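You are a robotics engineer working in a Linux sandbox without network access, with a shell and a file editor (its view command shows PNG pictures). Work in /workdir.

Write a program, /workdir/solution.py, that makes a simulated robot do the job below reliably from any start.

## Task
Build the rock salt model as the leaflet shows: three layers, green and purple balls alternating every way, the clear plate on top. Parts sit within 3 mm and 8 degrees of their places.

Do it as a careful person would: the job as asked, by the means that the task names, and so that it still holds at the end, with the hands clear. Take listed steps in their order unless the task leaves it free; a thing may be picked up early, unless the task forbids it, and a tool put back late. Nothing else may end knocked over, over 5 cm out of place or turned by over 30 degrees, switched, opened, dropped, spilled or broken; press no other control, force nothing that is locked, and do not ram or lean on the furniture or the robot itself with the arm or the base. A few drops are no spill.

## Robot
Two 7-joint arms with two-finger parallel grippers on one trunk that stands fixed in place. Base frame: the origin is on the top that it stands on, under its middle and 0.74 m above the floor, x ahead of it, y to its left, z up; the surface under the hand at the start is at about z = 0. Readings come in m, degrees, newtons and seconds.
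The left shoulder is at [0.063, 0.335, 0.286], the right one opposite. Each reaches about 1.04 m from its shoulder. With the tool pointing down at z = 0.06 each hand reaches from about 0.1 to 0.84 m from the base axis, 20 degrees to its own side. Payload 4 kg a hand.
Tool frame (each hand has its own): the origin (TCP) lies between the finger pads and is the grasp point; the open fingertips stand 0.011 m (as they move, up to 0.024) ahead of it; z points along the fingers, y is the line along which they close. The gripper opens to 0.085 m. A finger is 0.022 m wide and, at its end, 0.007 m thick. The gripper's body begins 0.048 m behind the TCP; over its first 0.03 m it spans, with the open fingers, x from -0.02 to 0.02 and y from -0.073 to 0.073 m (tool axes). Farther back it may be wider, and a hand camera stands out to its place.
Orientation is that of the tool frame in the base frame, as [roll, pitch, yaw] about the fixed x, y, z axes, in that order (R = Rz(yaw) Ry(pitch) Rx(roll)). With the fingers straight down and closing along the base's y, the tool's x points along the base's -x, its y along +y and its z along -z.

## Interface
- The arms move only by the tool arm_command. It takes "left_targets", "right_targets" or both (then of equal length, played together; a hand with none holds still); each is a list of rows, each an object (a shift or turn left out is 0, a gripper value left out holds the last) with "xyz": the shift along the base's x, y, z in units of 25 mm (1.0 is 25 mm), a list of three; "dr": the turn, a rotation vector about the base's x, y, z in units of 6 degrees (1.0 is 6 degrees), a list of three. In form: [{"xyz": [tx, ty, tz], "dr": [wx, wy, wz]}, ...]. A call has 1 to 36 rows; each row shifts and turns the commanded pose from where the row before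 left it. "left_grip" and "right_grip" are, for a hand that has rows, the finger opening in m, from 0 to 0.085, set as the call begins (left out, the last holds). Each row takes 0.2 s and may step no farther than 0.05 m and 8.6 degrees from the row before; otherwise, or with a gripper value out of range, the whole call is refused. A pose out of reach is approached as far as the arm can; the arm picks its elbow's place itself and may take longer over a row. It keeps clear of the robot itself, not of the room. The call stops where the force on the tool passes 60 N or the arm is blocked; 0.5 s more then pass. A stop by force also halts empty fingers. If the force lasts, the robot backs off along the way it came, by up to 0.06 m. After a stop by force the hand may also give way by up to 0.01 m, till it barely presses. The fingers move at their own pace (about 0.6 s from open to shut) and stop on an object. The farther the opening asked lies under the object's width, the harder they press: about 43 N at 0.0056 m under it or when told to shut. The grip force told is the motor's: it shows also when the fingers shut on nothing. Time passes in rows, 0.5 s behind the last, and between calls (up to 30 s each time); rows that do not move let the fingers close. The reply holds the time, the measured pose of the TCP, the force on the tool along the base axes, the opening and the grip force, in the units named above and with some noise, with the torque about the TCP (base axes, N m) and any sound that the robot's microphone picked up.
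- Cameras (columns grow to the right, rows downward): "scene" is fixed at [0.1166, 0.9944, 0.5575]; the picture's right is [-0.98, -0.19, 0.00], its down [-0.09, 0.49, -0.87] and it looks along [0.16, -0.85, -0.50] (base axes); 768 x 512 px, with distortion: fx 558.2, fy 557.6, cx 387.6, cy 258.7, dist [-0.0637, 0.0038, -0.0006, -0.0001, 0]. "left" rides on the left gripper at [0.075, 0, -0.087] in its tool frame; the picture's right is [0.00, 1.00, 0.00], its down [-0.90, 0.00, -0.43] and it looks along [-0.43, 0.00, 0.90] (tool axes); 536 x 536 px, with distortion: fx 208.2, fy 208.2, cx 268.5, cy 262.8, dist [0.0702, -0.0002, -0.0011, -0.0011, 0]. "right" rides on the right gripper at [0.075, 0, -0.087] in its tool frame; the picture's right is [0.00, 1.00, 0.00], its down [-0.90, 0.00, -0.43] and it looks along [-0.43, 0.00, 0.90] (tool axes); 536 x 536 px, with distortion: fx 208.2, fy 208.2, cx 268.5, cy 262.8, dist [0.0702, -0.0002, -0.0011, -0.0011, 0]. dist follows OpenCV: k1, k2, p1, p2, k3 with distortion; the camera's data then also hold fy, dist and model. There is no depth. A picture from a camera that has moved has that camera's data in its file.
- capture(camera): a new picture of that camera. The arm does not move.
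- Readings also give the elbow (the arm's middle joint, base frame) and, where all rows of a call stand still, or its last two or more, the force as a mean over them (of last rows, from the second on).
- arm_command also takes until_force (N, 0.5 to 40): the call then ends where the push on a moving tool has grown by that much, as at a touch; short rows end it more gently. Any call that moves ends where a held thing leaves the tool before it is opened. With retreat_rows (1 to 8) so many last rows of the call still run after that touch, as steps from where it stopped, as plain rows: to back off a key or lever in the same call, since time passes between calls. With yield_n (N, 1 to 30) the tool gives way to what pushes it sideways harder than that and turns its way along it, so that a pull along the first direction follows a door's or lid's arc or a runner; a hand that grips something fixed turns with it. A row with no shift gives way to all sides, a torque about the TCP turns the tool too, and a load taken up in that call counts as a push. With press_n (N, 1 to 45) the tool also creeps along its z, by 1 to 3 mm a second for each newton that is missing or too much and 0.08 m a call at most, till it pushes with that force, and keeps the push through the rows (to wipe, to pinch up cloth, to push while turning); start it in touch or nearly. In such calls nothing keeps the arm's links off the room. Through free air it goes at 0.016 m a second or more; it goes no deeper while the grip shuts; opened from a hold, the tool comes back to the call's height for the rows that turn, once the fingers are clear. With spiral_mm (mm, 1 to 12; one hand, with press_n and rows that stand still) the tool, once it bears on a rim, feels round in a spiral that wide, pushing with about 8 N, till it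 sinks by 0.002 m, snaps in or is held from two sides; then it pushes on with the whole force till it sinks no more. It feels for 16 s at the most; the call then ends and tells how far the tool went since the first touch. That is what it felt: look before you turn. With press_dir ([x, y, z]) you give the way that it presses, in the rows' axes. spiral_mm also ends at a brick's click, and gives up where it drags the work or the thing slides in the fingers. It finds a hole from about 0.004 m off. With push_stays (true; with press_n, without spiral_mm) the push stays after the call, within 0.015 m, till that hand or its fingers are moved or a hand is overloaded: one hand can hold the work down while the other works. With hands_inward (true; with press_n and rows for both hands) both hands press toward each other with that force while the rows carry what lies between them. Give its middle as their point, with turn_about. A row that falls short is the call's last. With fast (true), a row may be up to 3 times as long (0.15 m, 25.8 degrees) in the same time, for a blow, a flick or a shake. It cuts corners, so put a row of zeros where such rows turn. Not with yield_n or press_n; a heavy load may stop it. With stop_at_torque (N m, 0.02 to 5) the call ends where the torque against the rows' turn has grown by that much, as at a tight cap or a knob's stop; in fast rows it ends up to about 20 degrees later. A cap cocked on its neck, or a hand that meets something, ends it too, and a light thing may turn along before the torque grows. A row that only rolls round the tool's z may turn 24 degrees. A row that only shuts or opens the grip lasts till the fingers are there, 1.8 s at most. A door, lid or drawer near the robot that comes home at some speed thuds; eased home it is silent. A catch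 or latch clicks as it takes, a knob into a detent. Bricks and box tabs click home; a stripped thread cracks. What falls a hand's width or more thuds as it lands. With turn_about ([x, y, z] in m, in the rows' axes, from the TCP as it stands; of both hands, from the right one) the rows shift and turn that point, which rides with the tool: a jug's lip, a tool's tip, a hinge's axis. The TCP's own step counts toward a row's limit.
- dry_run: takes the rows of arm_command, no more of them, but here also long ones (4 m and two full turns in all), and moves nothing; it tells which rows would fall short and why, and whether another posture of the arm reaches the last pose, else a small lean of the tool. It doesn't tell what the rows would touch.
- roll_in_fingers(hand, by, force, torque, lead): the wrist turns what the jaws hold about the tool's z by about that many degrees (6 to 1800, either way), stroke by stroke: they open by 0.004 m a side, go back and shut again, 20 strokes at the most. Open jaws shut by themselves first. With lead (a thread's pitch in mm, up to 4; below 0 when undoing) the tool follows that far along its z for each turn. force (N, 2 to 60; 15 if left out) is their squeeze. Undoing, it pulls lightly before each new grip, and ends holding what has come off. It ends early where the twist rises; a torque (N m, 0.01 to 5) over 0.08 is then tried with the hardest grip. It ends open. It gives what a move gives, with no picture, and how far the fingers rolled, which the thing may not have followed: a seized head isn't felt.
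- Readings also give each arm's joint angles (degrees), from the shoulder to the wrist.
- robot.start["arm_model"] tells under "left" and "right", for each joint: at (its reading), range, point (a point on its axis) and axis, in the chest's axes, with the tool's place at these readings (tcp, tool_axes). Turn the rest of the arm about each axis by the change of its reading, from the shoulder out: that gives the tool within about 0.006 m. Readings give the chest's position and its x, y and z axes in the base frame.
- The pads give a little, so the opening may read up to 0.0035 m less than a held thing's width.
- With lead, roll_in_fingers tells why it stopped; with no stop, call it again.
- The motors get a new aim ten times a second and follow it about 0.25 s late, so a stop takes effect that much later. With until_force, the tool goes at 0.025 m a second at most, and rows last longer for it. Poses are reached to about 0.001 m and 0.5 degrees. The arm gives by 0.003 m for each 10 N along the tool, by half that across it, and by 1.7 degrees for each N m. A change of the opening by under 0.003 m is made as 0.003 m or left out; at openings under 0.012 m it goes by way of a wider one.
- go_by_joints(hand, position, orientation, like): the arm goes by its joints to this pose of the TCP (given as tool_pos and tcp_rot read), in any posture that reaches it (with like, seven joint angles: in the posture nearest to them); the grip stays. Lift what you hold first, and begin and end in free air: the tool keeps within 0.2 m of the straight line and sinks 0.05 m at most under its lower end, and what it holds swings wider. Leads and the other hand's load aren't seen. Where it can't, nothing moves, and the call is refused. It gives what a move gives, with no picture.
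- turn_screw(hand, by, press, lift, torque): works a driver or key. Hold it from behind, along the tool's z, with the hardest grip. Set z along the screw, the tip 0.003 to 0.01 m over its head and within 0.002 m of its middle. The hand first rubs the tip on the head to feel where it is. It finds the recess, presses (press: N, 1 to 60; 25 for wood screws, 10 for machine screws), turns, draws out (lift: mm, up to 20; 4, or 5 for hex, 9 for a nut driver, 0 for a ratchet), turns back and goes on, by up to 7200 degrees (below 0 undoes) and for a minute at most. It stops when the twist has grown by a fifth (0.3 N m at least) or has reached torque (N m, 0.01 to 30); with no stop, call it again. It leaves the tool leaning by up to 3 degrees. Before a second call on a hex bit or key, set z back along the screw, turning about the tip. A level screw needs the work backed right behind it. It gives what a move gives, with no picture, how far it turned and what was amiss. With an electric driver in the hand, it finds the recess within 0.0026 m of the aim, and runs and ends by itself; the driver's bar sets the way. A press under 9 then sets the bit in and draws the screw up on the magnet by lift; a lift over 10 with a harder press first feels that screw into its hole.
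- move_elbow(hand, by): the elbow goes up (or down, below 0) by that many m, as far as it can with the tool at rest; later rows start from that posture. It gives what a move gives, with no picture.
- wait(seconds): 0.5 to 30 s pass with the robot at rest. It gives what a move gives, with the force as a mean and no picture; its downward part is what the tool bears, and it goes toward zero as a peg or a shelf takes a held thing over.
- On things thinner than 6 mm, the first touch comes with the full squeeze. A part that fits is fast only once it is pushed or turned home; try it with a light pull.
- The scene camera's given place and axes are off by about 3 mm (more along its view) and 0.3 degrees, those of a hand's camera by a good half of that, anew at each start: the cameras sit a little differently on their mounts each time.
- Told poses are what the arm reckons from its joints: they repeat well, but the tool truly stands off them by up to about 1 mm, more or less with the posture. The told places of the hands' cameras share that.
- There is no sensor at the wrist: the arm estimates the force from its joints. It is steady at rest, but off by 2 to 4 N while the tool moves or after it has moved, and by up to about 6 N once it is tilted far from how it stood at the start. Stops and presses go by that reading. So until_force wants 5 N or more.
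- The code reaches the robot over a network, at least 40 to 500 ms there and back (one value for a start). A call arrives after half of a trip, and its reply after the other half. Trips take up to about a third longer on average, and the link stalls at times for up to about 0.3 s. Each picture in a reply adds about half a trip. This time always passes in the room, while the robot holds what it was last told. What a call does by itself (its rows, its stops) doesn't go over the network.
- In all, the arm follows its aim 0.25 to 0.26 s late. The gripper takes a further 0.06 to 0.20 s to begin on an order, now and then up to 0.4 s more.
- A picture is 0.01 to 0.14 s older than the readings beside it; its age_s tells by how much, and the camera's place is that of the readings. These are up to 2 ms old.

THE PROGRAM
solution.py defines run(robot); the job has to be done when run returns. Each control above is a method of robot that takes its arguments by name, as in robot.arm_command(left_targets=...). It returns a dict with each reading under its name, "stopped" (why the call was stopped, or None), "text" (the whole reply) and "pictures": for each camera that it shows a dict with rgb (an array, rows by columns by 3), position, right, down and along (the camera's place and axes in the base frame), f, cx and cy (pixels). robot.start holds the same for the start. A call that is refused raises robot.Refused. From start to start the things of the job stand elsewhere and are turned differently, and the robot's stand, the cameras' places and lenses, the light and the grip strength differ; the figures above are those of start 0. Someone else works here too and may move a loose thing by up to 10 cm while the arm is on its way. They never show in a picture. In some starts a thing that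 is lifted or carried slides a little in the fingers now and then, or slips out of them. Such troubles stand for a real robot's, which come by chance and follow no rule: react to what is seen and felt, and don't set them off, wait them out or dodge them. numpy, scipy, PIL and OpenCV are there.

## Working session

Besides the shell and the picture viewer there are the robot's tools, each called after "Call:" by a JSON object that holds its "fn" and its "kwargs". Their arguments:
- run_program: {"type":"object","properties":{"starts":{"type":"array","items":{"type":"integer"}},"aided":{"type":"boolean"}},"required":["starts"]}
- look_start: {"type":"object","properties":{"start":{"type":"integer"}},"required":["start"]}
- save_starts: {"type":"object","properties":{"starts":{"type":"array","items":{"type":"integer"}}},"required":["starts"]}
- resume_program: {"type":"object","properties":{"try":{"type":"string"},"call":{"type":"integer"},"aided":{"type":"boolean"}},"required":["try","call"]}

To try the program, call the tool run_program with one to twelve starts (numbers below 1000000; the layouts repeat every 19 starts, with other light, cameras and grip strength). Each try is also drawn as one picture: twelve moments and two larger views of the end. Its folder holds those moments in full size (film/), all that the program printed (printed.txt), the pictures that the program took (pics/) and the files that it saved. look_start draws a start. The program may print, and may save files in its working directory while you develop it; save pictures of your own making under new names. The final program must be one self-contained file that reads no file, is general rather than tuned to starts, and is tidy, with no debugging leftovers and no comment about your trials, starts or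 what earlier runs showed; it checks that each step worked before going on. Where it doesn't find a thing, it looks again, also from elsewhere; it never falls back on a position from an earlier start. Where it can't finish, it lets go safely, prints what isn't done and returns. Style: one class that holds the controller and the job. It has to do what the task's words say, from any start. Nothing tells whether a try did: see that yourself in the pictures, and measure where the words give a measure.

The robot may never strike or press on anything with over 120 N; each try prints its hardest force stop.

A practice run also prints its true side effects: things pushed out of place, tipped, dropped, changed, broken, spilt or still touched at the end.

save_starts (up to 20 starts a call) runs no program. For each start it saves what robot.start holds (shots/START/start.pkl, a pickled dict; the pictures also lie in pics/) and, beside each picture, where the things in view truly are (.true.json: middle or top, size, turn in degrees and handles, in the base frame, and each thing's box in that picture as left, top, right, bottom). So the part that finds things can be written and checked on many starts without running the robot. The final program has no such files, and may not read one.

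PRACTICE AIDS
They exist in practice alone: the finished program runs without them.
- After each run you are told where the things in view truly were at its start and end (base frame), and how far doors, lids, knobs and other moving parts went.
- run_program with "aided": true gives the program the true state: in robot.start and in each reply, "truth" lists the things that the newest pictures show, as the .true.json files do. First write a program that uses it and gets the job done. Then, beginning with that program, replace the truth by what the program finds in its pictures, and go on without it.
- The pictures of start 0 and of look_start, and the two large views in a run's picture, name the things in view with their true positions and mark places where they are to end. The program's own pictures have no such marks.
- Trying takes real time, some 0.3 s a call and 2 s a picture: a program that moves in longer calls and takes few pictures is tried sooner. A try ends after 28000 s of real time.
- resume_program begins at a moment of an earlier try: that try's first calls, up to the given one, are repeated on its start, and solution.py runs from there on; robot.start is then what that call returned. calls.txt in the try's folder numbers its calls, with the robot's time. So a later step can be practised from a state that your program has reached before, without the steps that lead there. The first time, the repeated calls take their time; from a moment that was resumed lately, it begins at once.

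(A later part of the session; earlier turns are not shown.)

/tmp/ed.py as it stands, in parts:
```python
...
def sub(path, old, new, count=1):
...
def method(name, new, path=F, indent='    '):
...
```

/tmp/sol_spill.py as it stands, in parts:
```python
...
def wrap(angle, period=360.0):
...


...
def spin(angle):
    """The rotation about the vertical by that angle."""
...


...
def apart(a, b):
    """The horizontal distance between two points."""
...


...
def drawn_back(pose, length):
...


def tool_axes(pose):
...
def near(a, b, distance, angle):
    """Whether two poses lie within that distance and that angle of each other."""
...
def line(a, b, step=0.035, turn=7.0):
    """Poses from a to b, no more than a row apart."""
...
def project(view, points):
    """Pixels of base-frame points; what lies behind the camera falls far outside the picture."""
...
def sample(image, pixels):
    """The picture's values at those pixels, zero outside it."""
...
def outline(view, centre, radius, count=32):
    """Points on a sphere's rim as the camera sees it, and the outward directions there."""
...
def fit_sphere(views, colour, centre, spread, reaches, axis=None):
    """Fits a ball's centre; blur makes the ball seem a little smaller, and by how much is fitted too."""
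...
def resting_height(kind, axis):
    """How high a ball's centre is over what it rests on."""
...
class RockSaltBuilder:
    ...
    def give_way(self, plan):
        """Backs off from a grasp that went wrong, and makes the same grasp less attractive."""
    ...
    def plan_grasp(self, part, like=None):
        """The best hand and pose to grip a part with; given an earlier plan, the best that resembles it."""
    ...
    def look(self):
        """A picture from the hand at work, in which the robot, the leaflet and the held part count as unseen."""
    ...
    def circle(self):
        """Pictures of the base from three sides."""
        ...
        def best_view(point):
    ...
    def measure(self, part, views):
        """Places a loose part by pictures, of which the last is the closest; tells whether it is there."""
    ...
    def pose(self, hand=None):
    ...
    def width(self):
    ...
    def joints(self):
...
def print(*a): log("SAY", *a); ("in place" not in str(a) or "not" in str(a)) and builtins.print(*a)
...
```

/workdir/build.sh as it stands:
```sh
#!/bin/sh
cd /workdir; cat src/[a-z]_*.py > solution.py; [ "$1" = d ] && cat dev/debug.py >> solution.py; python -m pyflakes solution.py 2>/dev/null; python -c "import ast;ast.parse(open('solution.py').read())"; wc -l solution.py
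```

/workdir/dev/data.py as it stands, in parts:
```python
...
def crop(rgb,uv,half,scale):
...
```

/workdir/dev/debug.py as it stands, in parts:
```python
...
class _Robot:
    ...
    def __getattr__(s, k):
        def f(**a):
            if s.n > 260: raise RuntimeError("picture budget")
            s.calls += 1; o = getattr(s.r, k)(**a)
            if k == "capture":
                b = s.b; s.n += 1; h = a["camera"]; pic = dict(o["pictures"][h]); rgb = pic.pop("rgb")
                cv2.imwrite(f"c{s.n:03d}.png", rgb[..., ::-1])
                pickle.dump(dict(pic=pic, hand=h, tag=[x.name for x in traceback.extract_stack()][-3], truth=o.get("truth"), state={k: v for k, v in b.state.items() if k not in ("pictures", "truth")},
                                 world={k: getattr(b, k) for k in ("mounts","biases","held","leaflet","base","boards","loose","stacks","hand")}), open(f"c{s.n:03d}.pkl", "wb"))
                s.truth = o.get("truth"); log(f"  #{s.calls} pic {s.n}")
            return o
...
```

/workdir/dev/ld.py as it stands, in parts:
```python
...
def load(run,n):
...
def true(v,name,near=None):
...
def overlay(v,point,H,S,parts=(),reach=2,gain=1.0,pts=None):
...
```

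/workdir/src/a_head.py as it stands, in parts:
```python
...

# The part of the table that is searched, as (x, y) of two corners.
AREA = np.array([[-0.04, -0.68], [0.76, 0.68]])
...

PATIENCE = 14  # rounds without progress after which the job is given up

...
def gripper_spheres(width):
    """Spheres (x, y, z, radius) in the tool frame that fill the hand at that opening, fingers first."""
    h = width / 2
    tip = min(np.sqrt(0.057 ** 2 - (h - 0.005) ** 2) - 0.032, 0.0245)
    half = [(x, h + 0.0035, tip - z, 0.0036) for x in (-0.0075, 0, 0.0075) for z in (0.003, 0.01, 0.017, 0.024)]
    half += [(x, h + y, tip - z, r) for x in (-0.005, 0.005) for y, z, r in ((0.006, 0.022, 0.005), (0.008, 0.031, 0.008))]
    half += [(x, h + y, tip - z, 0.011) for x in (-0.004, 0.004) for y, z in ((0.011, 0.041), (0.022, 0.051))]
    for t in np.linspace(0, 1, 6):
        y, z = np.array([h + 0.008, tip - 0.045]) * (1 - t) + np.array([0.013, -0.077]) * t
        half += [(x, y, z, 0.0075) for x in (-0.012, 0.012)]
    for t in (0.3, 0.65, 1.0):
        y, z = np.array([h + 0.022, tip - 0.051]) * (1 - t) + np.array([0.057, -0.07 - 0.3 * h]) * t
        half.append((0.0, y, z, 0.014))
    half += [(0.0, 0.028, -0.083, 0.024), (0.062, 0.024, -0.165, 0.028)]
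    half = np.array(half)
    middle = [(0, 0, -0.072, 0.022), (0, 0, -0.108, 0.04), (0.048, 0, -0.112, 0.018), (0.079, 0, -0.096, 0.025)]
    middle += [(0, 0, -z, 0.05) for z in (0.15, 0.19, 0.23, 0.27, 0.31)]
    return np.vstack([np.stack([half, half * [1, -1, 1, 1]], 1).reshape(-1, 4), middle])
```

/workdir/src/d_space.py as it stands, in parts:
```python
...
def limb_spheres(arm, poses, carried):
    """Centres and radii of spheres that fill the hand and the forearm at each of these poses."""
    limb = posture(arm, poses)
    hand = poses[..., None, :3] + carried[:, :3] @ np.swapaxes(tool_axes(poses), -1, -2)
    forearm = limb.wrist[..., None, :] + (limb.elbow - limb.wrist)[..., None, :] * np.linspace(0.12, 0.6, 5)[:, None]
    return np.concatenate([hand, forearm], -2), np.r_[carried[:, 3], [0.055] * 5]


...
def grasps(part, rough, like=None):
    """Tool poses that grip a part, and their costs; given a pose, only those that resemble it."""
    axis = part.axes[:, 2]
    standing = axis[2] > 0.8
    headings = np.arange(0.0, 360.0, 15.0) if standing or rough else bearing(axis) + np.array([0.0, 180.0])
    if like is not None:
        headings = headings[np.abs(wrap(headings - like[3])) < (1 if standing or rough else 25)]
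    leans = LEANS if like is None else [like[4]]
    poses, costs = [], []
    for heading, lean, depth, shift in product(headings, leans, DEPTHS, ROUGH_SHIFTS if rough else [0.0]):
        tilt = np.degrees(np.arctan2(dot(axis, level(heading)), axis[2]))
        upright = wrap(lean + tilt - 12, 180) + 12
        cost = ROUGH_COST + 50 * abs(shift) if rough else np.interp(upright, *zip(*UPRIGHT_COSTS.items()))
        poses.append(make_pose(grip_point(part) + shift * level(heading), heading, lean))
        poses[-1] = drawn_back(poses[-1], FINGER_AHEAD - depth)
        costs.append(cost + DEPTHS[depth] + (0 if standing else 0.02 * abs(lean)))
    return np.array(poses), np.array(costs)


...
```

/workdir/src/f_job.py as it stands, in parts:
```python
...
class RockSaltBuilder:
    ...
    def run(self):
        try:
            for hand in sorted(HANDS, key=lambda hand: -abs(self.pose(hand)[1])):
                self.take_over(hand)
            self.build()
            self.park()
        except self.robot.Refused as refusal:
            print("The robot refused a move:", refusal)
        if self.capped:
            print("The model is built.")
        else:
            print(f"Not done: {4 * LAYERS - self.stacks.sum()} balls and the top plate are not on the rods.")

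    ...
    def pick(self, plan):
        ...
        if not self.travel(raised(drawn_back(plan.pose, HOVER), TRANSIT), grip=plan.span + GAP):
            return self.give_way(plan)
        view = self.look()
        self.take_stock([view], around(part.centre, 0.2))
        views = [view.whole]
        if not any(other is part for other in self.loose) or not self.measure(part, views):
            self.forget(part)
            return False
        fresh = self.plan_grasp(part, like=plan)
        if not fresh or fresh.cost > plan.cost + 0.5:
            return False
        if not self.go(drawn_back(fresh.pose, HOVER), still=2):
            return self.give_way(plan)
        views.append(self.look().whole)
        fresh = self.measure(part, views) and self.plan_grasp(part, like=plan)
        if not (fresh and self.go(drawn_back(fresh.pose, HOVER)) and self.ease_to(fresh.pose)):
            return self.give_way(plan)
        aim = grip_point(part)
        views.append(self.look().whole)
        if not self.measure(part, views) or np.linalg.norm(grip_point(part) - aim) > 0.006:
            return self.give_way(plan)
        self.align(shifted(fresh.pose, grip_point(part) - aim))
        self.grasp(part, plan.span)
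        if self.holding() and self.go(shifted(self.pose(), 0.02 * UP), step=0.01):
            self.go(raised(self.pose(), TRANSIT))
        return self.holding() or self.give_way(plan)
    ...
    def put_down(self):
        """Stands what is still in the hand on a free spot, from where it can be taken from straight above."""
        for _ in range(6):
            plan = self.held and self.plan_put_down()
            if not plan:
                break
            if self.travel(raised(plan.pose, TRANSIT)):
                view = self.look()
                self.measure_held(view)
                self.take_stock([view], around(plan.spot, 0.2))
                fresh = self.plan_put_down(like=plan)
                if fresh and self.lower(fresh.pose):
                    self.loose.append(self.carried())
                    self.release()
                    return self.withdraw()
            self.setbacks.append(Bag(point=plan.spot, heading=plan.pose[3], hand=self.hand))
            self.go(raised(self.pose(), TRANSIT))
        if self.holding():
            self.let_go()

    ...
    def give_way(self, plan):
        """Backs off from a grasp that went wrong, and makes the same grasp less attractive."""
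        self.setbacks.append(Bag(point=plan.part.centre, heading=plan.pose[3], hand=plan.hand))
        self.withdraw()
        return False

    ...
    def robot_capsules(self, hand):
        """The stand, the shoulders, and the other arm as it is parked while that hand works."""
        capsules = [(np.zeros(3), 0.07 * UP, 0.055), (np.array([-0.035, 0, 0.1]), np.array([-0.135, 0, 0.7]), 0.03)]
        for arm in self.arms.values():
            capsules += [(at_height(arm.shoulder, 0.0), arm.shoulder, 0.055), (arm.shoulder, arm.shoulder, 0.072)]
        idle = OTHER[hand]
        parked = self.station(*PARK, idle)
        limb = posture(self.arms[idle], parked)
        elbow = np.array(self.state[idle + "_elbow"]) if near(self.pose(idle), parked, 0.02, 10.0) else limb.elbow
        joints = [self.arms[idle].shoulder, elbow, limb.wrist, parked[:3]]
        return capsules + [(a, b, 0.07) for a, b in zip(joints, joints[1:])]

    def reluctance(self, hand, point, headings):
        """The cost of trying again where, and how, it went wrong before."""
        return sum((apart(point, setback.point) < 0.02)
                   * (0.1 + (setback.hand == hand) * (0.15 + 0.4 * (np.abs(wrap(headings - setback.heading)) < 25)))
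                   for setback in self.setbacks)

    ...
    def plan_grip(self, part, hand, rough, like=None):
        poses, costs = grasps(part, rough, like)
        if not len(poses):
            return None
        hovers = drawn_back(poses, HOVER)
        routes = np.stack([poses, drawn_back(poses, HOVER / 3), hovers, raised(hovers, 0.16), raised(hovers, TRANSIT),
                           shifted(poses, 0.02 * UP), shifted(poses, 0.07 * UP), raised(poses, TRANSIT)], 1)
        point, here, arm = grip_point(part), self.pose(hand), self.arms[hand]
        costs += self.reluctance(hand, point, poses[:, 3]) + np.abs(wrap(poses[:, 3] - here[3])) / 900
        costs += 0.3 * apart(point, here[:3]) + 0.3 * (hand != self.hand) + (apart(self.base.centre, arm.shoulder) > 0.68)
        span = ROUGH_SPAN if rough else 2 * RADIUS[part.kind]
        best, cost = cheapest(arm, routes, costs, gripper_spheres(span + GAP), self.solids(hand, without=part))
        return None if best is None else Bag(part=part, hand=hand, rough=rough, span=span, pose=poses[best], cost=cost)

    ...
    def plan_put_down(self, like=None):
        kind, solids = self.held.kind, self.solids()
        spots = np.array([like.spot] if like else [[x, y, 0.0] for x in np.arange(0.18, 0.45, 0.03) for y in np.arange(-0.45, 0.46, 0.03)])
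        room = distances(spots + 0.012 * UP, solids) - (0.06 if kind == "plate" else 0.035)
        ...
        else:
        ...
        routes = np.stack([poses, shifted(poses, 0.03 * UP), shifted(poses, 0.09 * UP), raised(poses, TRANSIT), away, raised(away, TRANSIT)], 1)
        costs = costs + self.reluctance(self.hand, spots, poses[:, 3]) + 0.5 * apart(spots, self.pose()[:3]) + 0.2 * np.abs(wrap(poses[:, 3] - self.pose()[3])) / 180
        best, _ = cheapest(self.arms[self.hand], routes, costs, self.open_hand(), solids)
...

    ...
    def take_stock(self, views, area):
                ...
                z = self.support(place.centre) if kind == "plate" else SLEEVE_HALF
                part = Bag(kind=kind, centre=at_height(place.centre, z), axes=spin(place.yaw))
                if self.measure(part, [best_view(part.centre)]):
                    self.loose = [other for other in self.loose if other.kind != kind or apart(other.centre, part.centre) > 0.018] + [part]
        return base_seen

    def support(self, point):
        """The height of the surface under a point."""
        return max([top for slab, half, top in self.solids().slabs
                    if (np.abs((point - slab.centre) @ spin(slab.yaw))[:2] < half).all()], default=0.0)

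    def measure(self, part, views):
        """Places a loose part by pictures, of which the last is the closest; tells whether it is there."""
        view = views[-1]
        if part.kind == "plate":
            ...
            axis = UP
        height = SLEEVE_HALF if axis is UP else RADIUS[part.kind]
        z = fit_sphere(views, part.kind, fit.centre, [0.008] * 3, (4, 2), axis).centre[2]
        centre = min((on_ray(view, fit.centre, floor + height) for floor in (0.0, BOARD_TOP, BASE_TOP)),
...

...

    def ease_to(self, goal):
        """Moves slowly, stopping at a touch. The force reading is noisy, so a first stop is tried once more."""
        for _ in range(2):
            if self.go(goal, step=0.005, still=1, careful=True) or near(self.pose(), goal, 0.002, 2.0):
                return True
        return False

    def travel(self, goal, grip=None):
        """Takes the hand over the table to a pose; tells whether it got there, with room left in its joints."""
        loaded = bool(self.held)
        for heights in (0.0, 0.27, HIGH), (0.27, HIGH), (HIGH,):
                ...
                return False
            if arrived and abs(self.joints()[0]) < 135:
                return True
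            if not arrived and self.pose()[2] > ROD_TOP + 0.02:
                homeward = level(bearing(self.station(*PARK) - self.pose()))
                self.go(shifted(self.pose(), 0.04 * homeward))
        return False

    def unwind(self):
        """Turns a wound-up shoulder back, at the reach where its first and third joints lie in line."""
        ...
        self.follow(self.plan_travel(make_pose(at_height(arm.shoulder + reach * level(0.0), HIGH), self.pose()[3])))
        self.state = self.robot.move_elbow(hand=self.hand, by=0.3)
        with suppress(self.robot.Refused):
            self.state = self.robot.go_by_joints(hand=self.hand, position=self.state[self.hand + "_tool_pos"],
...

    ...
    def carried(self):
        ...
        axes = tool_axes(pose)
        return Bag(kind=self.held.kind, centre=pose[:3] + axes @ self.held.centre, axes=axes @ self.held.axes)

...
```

View /tmp/a.png

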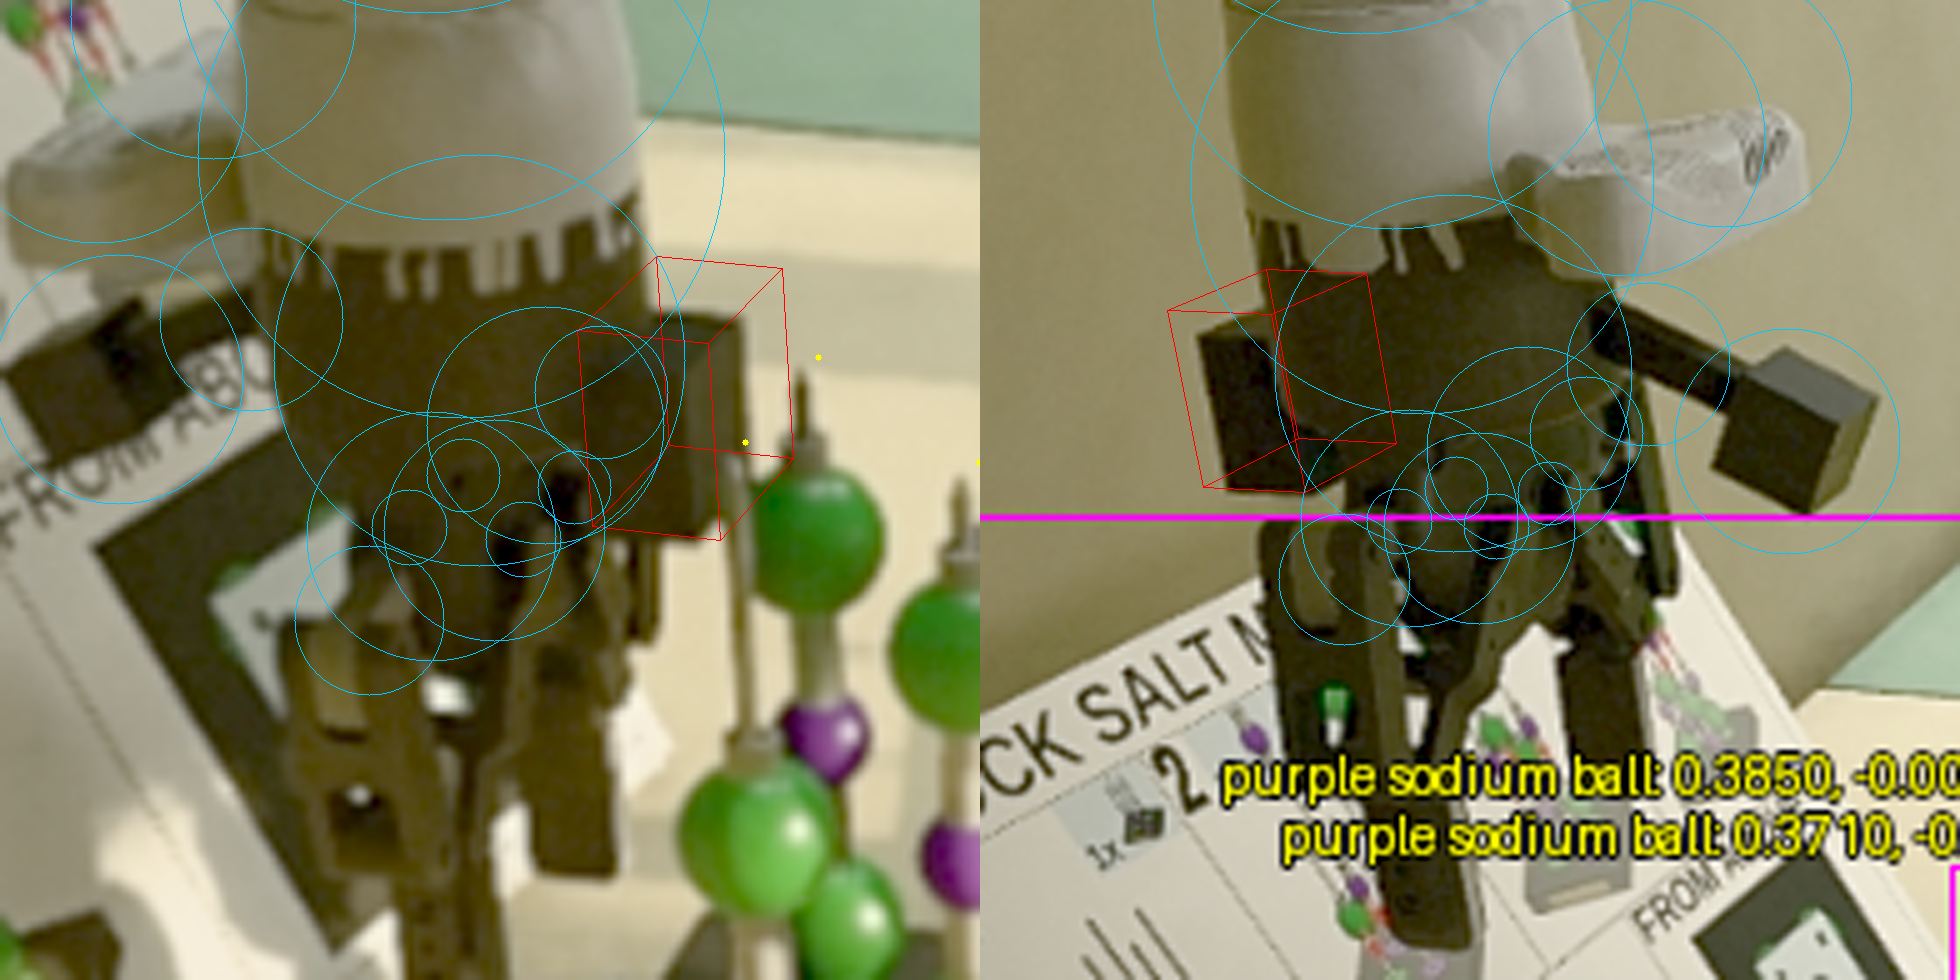

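```bash
cd /workdir && cat > dev/t2.py <<'E'
exec(open('/workdir/dev/ld.py').read())
ims=[]
for n in (149,150,151):
    b,v=load('013_start57',n); p=b.pose(); c=p[:3]
    ims.append(overlay(v,c,110,3,gain=1.5)); t=true(v,'purple',c); print(n,t and (np.array(t['centre'])-p[:3])@tool_axes(p)*1000, b.width())
cv2.imwrite('/tmp/a.png',np.hstack(ims)[...,::-1])
E
python dev/t2.py
```

```text
149 None 0.0328
150 [  1.75  -0.3  -20.07] 0.02
151 [  2.02   0.16 -20.25] 0.02
```

View /tmp/a.png

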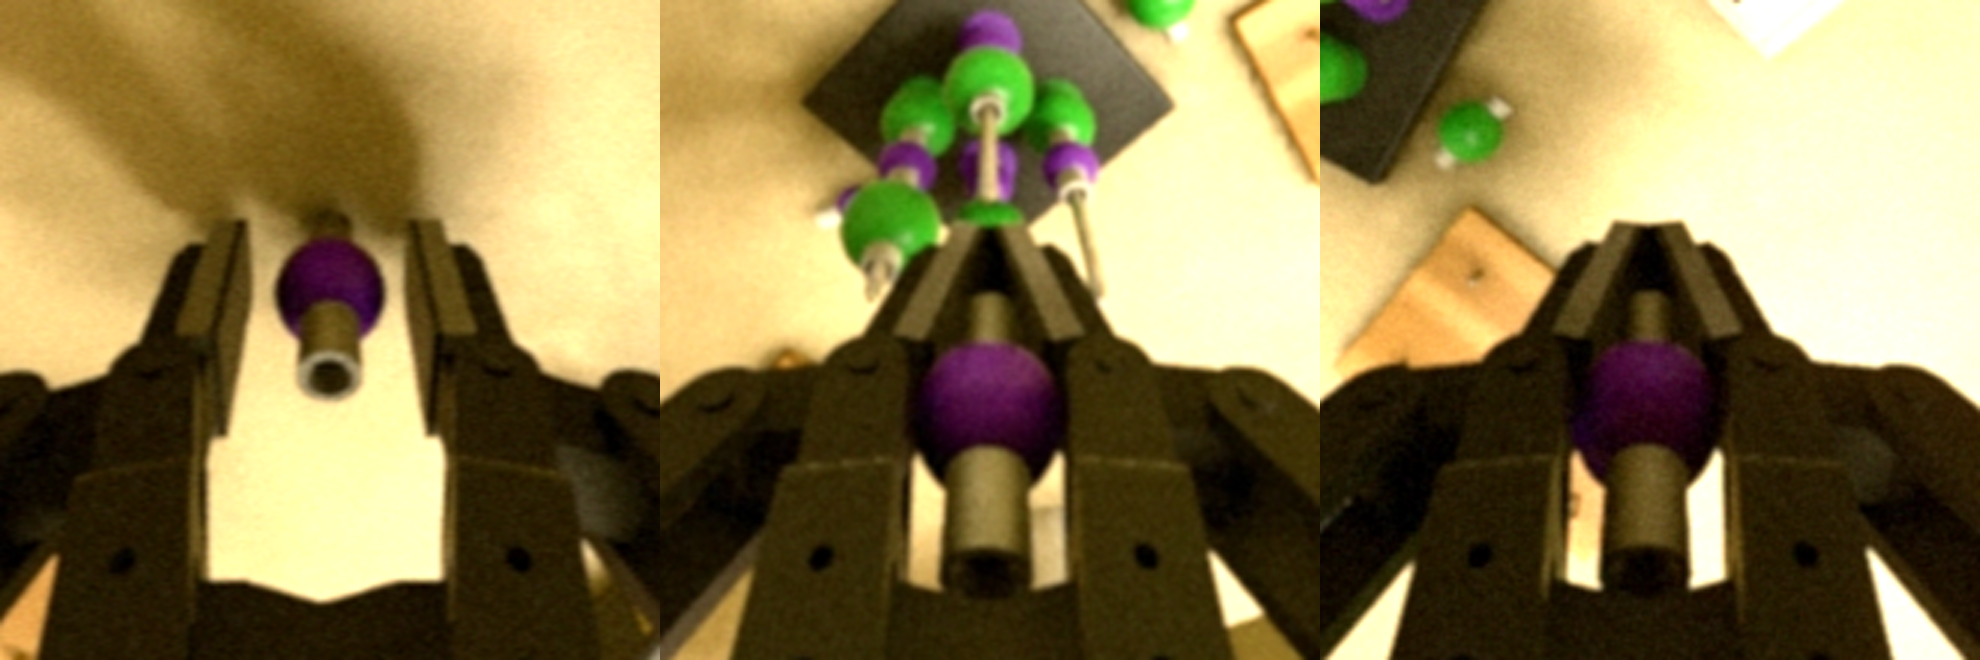

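```bash
cd /workdir && python dev/gw.py 013 start61 | cut -c1-200; grep -B9 -A2 '^MISS' runs/013_start62/log.txt | cut -c1-170 | grep -v ' pic '; grep -c 'rough=True' runs/013*/log.txt | cut -c10-; grep -h -A22 'PICK.*rough=True' runs/013_start{59,60,62}/log.txt | grep '^PICK.*rough=True\|^hold\|^GIVE\|^held' | cut -c1-150
```

```text
58 p106 pur 0.3602 0.3603 0.0221 r 75.0 20.0 1.285 | n=5 SAY purple: not held
60 p157 pur 0.4662 0.1231 0.0110 r 15.0 10.0 6.369 | n=4   #524 t1055 r c 11  [-9.  -1.6 53.8] [ 0.  -0.3  0.1] 0.056 J [ 49  46  -6  82  14  45 -47] de 0.04 FAIL  3 (right hand): 
60 p159 pur 0.4588 0.1224 0.0110 r 14.0 10.0 6.140 | n=4   #533 t1069 r c 11  [-8.6 -1.7 51. ] [ 0.1  0.  -0.3] 0.0326 J [ 50  46  -4  82  14  45 -48] de 0.04 FAIL  3 (right hand): 
60 p161 pur 0.4587 0.1223 0.0110 l 14.4 10.0 6.301 | n=4   #543 t1090 l c 11  [-5.8 -2.4 42.2] [ 0.2 -0.1  0. ] 0.0326 J [ 43  34  13 113   0  27 -47] de 0.05 FAIL  4 (left hand): 
60 p163 pur 0.4588 0.1237 0.0110 l 14.7 10.0 6.501 | n=4   #552 t1104 l c 9  [-6.2 -2.2 41. ] [-0.1 -0.3 -0.3] 0.0326 J [ 42  33  12 114   0  27 -46] de 0.05 FAIL  3 (left hand): 
60 p165 pur 0.4588 0.1237 0.0110 l 14.2 10.0 7.152 | n=4   #561 t1118 l c 9  [-6.2 -2.4 40.9] [-0.1 -0.5 -0.2] 0.0326 J [ 41  34  12 113   1  27 -46] de 0.05 FAIL  3 (left hand): 
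60 p167 pur 0.4587 0.1236 0.0110 r 14.3 10.0 7.644 | n=4   #571 t1140 r c 11  [-6.3 -2.2 43.1] [ 0.3 -0.4  0.3] 0.0336 J [ 48  47  -6  82  15  44 -47] de 0.04 FAIL  4 (right hand): 
62 p20 gre 0.3204 0.2594 0.0220 r 45.0 0.0000 0.098 | n=2 measure False [0.3193 0.2587 0.0220] ax=[0. 0. 1.]} true-est [-55.3  -8.7  -0. ] tilt 0
62 p142 gre 0.0978 -0.0314 0.0160 l 129.3 0.0000 3.285 | n=2 measure False [0.0988 -0.0308 0.0160] ax=[-0.53  0.62  0.57]} true-est [ 0.2 -1.2 -0. ] tilt 60
62 p166 gre 0.0988 -0.0308 0.0160 l 130.5 0.0000 4.340 | n=2 measure False [0.0991 -0.0313 0.0160] ax=[-0.55  0.64  0.54]} true-est [-0.1 -0.7 -0. ] tilt 60
62 p168 gre 0.0991 -0.0313 0.0160 l 130.4 0.0000 4.420 | n=2 measure True [0.0994 -0.0313 0.0160] ax=[-0.7   0.1   0.71]} true-est [-0.4 -0.7 -0. ] tilt 60
plan_install {kind=purple rod=3 turn=315 pose=[0.3600 0.1662 0.1424 48.3 -10.0 -0.1970]}
  #402 t866 r m 12 [0.3600 0.1662 0.2144 48.3 -10.0 -0.1970] err [-0.1  0.9 -1.6] [-0.1 -0.1  0.2] F [-0.3, -0.6, 0.5] w 0.0207 J [ 44  56 -42  46  30  97 -25] de 0.10 
held {kind=purple centre=[-0.0004 0.0003 0.0103] ax=[-0.17  0.   -0.98]} sh 0.95 n 20 true-est [2.3 1.8 1.3] tilt 0
base True {centre=[0.3375 0.1406 0.0000] yaw=92.985}
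  #404 t868 r m 1 [0.3595 0.1656 0.2131 48.0 -10.0 -0.1970] err [ 0.2 -0.5  0.9] [ 0.1 -0.1  0.2] F [-0.1, 0.6, -1.4] w 0.0207 J [ 44  55 -42  46  30  96 -25] de 0.10 
  #405 t869 r m 1 [0.3595 0.1656 0.2131 48.0 -10.0 -0.1970] err [-0.5  0.3 -0.7] [ 0.1 -0.  -0.3] F [0.4, 0.8, -1.1] w 0.0207 J [ 44  55 -42  47  30  96 -26] de 0.09 
  #406 t871 r c 18 [0.3595 0.1656 0.1411 48.0 -10.0 -0.1970] err [-0.4 -0.8 50.8] [ 0.1 -0.  -0.3] F [1.5, -0.9, -0.4] w 0.0207 J [ 43  56 -44  49  31  94 -27] de 0.10 FA
  #407 t873 r m 3 [0.3591 0.1648 0.2124 48.1 -10.0 -0.4924] err [0.  1.2 0.2] [0. 0. 0.] F [0.4, 0.0, -0.6] w 0.0207 J [ 44  56 -44  46  31  97 -26] de 0.10 
MISS [0. 0. 0.]
  #408 t874 r m 1 [0.3595 0.1656 0.2131 48.0 -10.0 -0.1970] err [ 0.6 -0.3 -0.9] [ 0.1 -0.1  0.2] F [0.1, -0.1, 0.0] w 0.0207 J [ 44  56 -44  47  30  96 -26] de 0.10 
start57/log.txt:3
start58/log.txt:0
start59/log.txt:0
start60/log.txt:2
start61/log.txt:16
start62/log.txt:1
PICK {part={kind=purple centre=[0.4662 0.1231 0.0110] ax=[ 0.71 -0.07  0.7 ]} hand=right rough=True pose=[0.4593 0.1212 0.0292 15.0 10.0 0.0000] cost=
GIVE WAY
PICK {part={kind=purple centre=[0.4588 0.1223 0.0110] ax=[0.96 0.25 0.08]} hand=right rough=True pose=[0.4519 0.1242 0.0292 345.0 10.0 0.0000] cost=7.
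hold 0.045 0.0224 {kind=purple centre=[0.0036 0.0000 0.0193] ax=[ 0.86 -0.49  0.17]}
held {kind=purple centre=[0.0033 0.0004 0.0194] ax=[-0.94  0.26 -0.21]} sh 0.89 n 24 true-est [-0.7  0.9 -0.1] tilt 91
PICK {part={kind=green centre=[0.0974 -0.0316 0.0160] ax=[-0.49  0.68  0.54]} hand=right rough=True pose=[0.0956 -0.0306 0.0278 330.0 10.0 0.0000] cos
hold 0.045 0.0311 {kind=green centre=[0.0006 0.0000 0.0123] ax=[-0.71 -0.31 -0.63]}
held {kind=green centre=[0.0021 0.0000 0.0106] ax=[-0.71 -0.31 -0.63]} sh 0.90 n 28 true-est [-1.1  1.5 -0.6] tilt 1
```

```bash
cd /workdir && cat > dev/t2.py <<'E'
exec(open('/workdir/dev/ld.py').read())
ims=[]
for n in (141,142,168):
    b,v=load('013_start62',n); t=true(v,'green',np.array([0.1,-0.03,0])); c=np.array(t['centre']); w=v.whole
    pts,out=outline(w,c,0.016,64)
    ims.append(overlay(v,c,55,6,gain=2.5,parts=[(w,pts,out,'green',0.2)],reach=3))
    fit=fit_sphere([w],'green',c,[0.008]*3,(7,3)); print(n,fit.share,fit.count,fit.centre-c, sample(w.tint['green'],project(w,c[None]+[[0,0,0],[0.008,0,0],[0,0.008,0]])),v.rgb[tuple(project(w,c).astype(int)[::-1])])
cv2.imwrite('/tmp/a.png',np.hstack(ims)[...,::-1])
E
python dev/t2.py
```

```text
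141 0.734375 47 [-0.  0.  0.] [0.7  1.35 1.28] [ 38 118  37]
142 0.515625 33 [ 0. -0. -0.] [0.23 1.53 0.36] [4 1 0]
168 0.484375 31 [0. 0. 0.] [0.85 1.53 0.76] [39 63 17]
```

View /tmp/a.png

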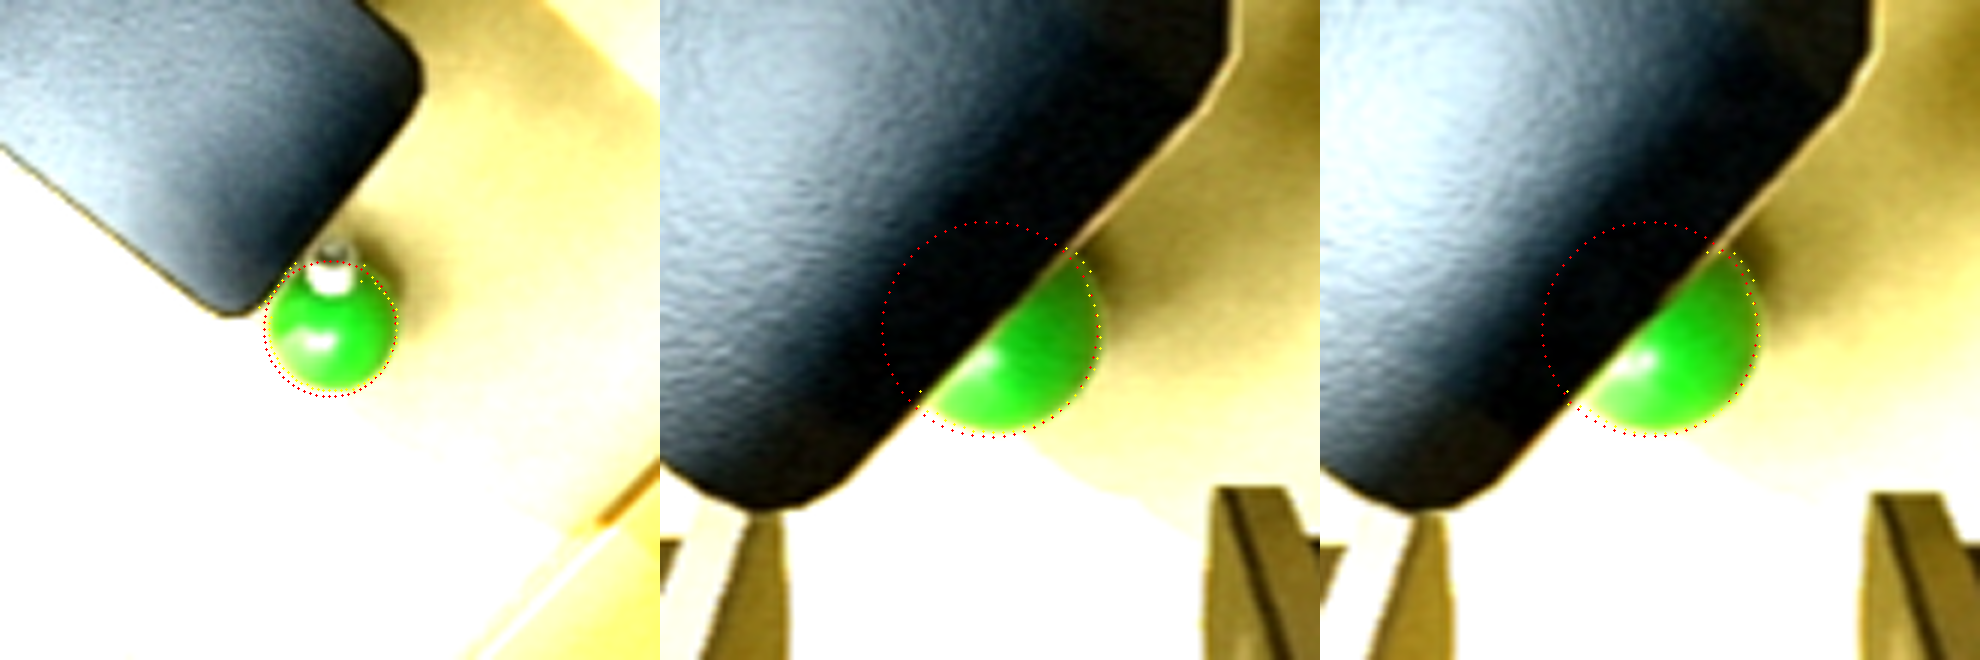

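```bash
cd /workdir && cat > dev/t2.py <<'E'
exec(open('/workdir/dev/ld.py').read())
def boxed(v,rgb,box,H,S):
    uv=np.round(project(v,np.array([0.02,0,0.08]))).astype(int); c=crop(rgb,uv,H,S); c=(255*(c/255.)**0.55).astype(np.uint8)
    P=lambda p:tuple(np.round((project(v,np.array(p))-uv+H)*S).astype(int))
    cs=np.array(list(product(*box)))
    for a in cs:
        for b in cs:
            if (a!=b).sum()==1: cv2.line(c,P(a),P(b),(255,0,0),1)
    for z in (0,0.07):
        for p in outline(v,np.array([0,0,z]),0.055,40)[0]: cv2.circle(c,P(p),1,(0,200,255),-1)
    return c
box=[(0,0.073),(-0.03,0.03),(0.06,0.10)]
st=pickle.load(open('shots/0/start.pkl','rb')); j=st['pictures']['scene']
sv=Bag(origin=np.array(j['position']),axes=np.array([j['right'],j['down'],j['along']]).T,dist=np.array(j['dist']),lens=np.array([[j['f'],0,j['cx']],[0,j['fy'],j['cy']],[0,0,1]]))
ims=[boxed(sv,j['rgb'],box,80,4)]
for n in (141,3):
    b,v=load('013_start62',n); ims.append(boxed(v,v.rgb,box,80,4))
cv2.imwrite('/tmp/a.png',np.hstack(ims)[...,::-1])
E
python dev/t2.py
```

```text
(no output)
```

View /tmp/a.png

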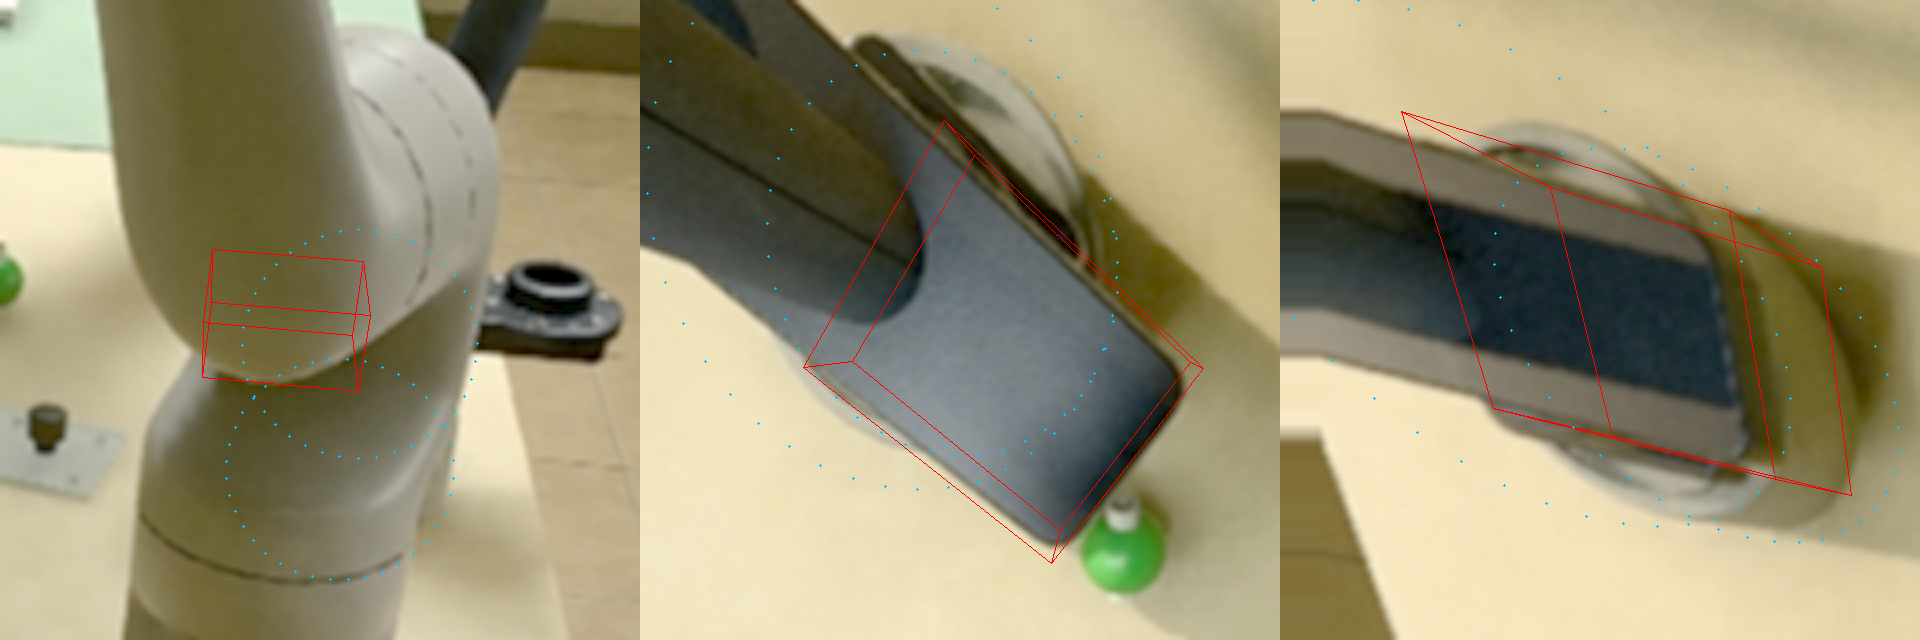

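```bash
cd /workdir && cat > /tmp/e2.py <<'E'
exec(open('/tmp/ed.py').read())
sub(A,"    half += [(0.0, 0.028, -0.083, 0.024), (0.062, 0.024, -0.165, 0.028)]\n",
"    half += [(0.0, 0.028, -0.083, 0.024), (0.062, 0.024, -0.165, 0.028)]\n    half += [(-0.046, 0.006, z, 0.013) for z in (-0.092, -0.11)]\n")
sub(A,"PATIENCE = 14","PATIENCE = 20")
sub(D,"np.linspace(0.12, 0.6, 5)[:, None]","np.linspace(0.12, 0.8, 6)[:, None]")
sub(D,"[0.055] * 5]","[0.055] * 6]")
sub(D,"    leans = LEANS if like is None else [like[4]]\n","    leans = [lean for lean in LEANS if like is None or abs(lean - like[4]) <= 20]\n")
sub(F,"""        capsules = [(np.zeros(3), 0.07 * UP, 0.055), (np.array([-0.035, 0, 0.1]), np.array([-0.135, 0, 0.7]), 0.03)]
""","""        capsules = [(np.array(start), np.array(end), radius) for start, end, radius in STAND]
""")
sub(A,"""# The part of the table that is searched""","""# The robot's stand, as capsules (start, end, radius).
STAND = (((0, 0, 0), (0, 0, 0.07), 0.055), ((0, 0, 0.05), (0.045, 0, 0.05), 0.038), ((-0.035, 0, 0.1), (-0.135, 0, 0.7), 0.03))

# The part of the table that is searched""")
sub(F,"""        fresh = self.plan_grasp(part, like=plan)
        if not fresh or fresh.cost > plan.cost + 0.5:
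            return False
        if not self.go(drawn_back(fresh.pose, HOVER), still=2):
            return self.give_way(plan)
        views.append(self.look().whole)
        fresh = self.measure(part, views) and self.plan_grasp(part, like=plan)
""","""        fresh = self.plan_grasp(part, like=plan)
        first_sight, part.checked = not part.checked, True
        if first_sight and (not fresh or fresh.cost > plan.cost + 0.5):
            return False
        if not (fresh and self.go(drawn_back(fresh.pose, HOVER), still=2)):
            return self.give_way(plan)
        plan = fresh
        views.append(self.look().whole)
        fresh = self.measure(part, views) and self.plan_grasp(part, like=plan)
""")
sub(F,"axes=spin(place.yaw))","axes=spin(place.yaw), checked=False)")
sub(F,"axes=axes @ self.held.axes)","axes=axes @ self.held.axes, checked=False)")
sub(F,"Bag(point=plan.spot, heading=plan.pose[3], hand=self.hand)","Bag(point=plan.spot, within=0.08, pose=plan.pose, hand=self.hand)")
sub(F,"Bag(point=plan.part.centre, heading=plan.pose[3], hand=plan.hand)","Bag(point=plan.part.centre, within=0.02, pose=plan.pose, hand=plan.hand)")
method('reluctance','''
    def reluctance(self, hand, points, poses):
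        """The cost of trying again where, and how, it went wrong before."""
        cost = 0.0
        for setback in self.setbacks:
            same_heading = np.abs(wrap(poses[:, 3] - setback.pose[3])) < 25
            same_lean = np.abs(poses[:, 4] - setback.pose[4]) < 5
            likeness = 0.1 + (hand == setback.hand) * (0.15 + same_heading * (0.3 + 0.3 * same_lean))
            cost = cost + likeness * (apart(points, setback.point) < setback.within)
        return cost
''')
sub(F,"likeness = 0.1 + (hand","weight = 0.1 + (hand"); sub(F,"cost + likeness * (apart","cost + weight * (apart")
sub(F,"self.reluctance(hand, point, poses[:, 3])","self.reluctance(hand, point, poses)")
sub(F,"self.reluctance(self.hand, spots, poses[:, 3])","self.reluctance(self.hand, spots, poses)")
sub(F,"        height = SLEEVE_HALF if axis is UP else RADIUS[part.kind]\n","        height = resting_height(part.kind, axis)\n")
method('ease_to','''
    def ease_to(self, goal):
        """Moves slowly, stopping at a touch. The force reading is noisy, so a first such stop is tried once more."""
        for _ in range(2):
            if self.go(goal, step=0.005, still=1, careful=True) or near(self.pose(), goal, 0.002, 2.0):
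                return True
            if "blocked" in (self.state["stopped"] or ""):
                break
        return False
''')
sub(F,"""            if arrived and abs(self.joints()[0]) < 135:
                return True
""","""            if arrived and abs(self.joints()[0]) < 135:
                if abs(goal[4]) > 15:
                    self.lift_elbow()
                return True
""")
sub(F,"""        self.state = self.robot.move_elbow(hand=self.hand, by=0.3)
        with""","""        self.lift_elbow()
        with""")
sub(F,"""    def unwind(self):""","""    def lift_elbow(self):
        \"\"\"The elbow drifts to the side as the arm moves, where with a leaning tool it would hang low over the table.\"\"\"
        self.state = self.robot.move_elbow(hand=self.hand, by=0.3)

    def unwind(self):""")
sub(F,"""print(f"Not done: {4 * LAYERS - self.stacks.sum()} balls and the top plate are not on the rods.")""",
"""print(f"Not done: {self.stacks.sum()} of the {4 * LAYERS} balls are on the rods, and the top plate is not.")""")
E
python /tmp/e2.py && ./build.sh d && sed -i 's/s.n > 260/s.n > 380/' solution.py && cat dev/spill.py >> solution.py; python dev/mc.py
```

```text
1623 solution.py
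support 0 touch 0 n 194 narrow none 25 rough used 33 none 1 costly 0 tmax 5.5
support 0 touch 1 n 89 narrow none 47 rough used 57 none 2 costly 0 tmax 7.9
support 0.012 touch 0 n 27 narrow none 3 rough used 7 none 0 costly 0 tmax 4.5
support 0.012 touch 1 n 6 narrow none 0 rough used 0 none 0 costly 0 tmax 0.3
support 0.02 touch 0 n 10 narrow none 2 rough used 2 none 1 costly 1 tmax 9.1
support 0.02 touch 1 n 10 narrow none 5 rough used 5 none 0 costly 4 tmax 9.0
```

```bash
cd /workdir && cat > /tmp/e3.py <<'E'
exec(open('/tmp/ed.py').read())
sub(F,"""                if self.measure(part, [best_view(part.centre)]):
                    self.loose = [other for other in self.loose if other.kind != kind or apart(other.centre, part.centre) > 0.018] + [part]
        return base_seen
""","""                if self.measure(part, [best_view(part.centre)]):
                    self.note(part)
        return base_seen

    def note(self, part):
        \"\"\"Adds a loose part to the model, or brings it up to date if it is known already.\"\"\"
        for known in self.loose:
            if known.kind == part.kind and apart(known.centre, part.centre) < 0.018:
                known.centre, known.axes = part.centre, part.axes
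                return
        self.loose.append(part)
""")
E
python /tmp/e3.py && ./build.sh d && sed -i 's/s.n > 260/s.n > 380/' solution.py && cat dev/spill.py >> solution.py
```

```text
1631 solution.py
```

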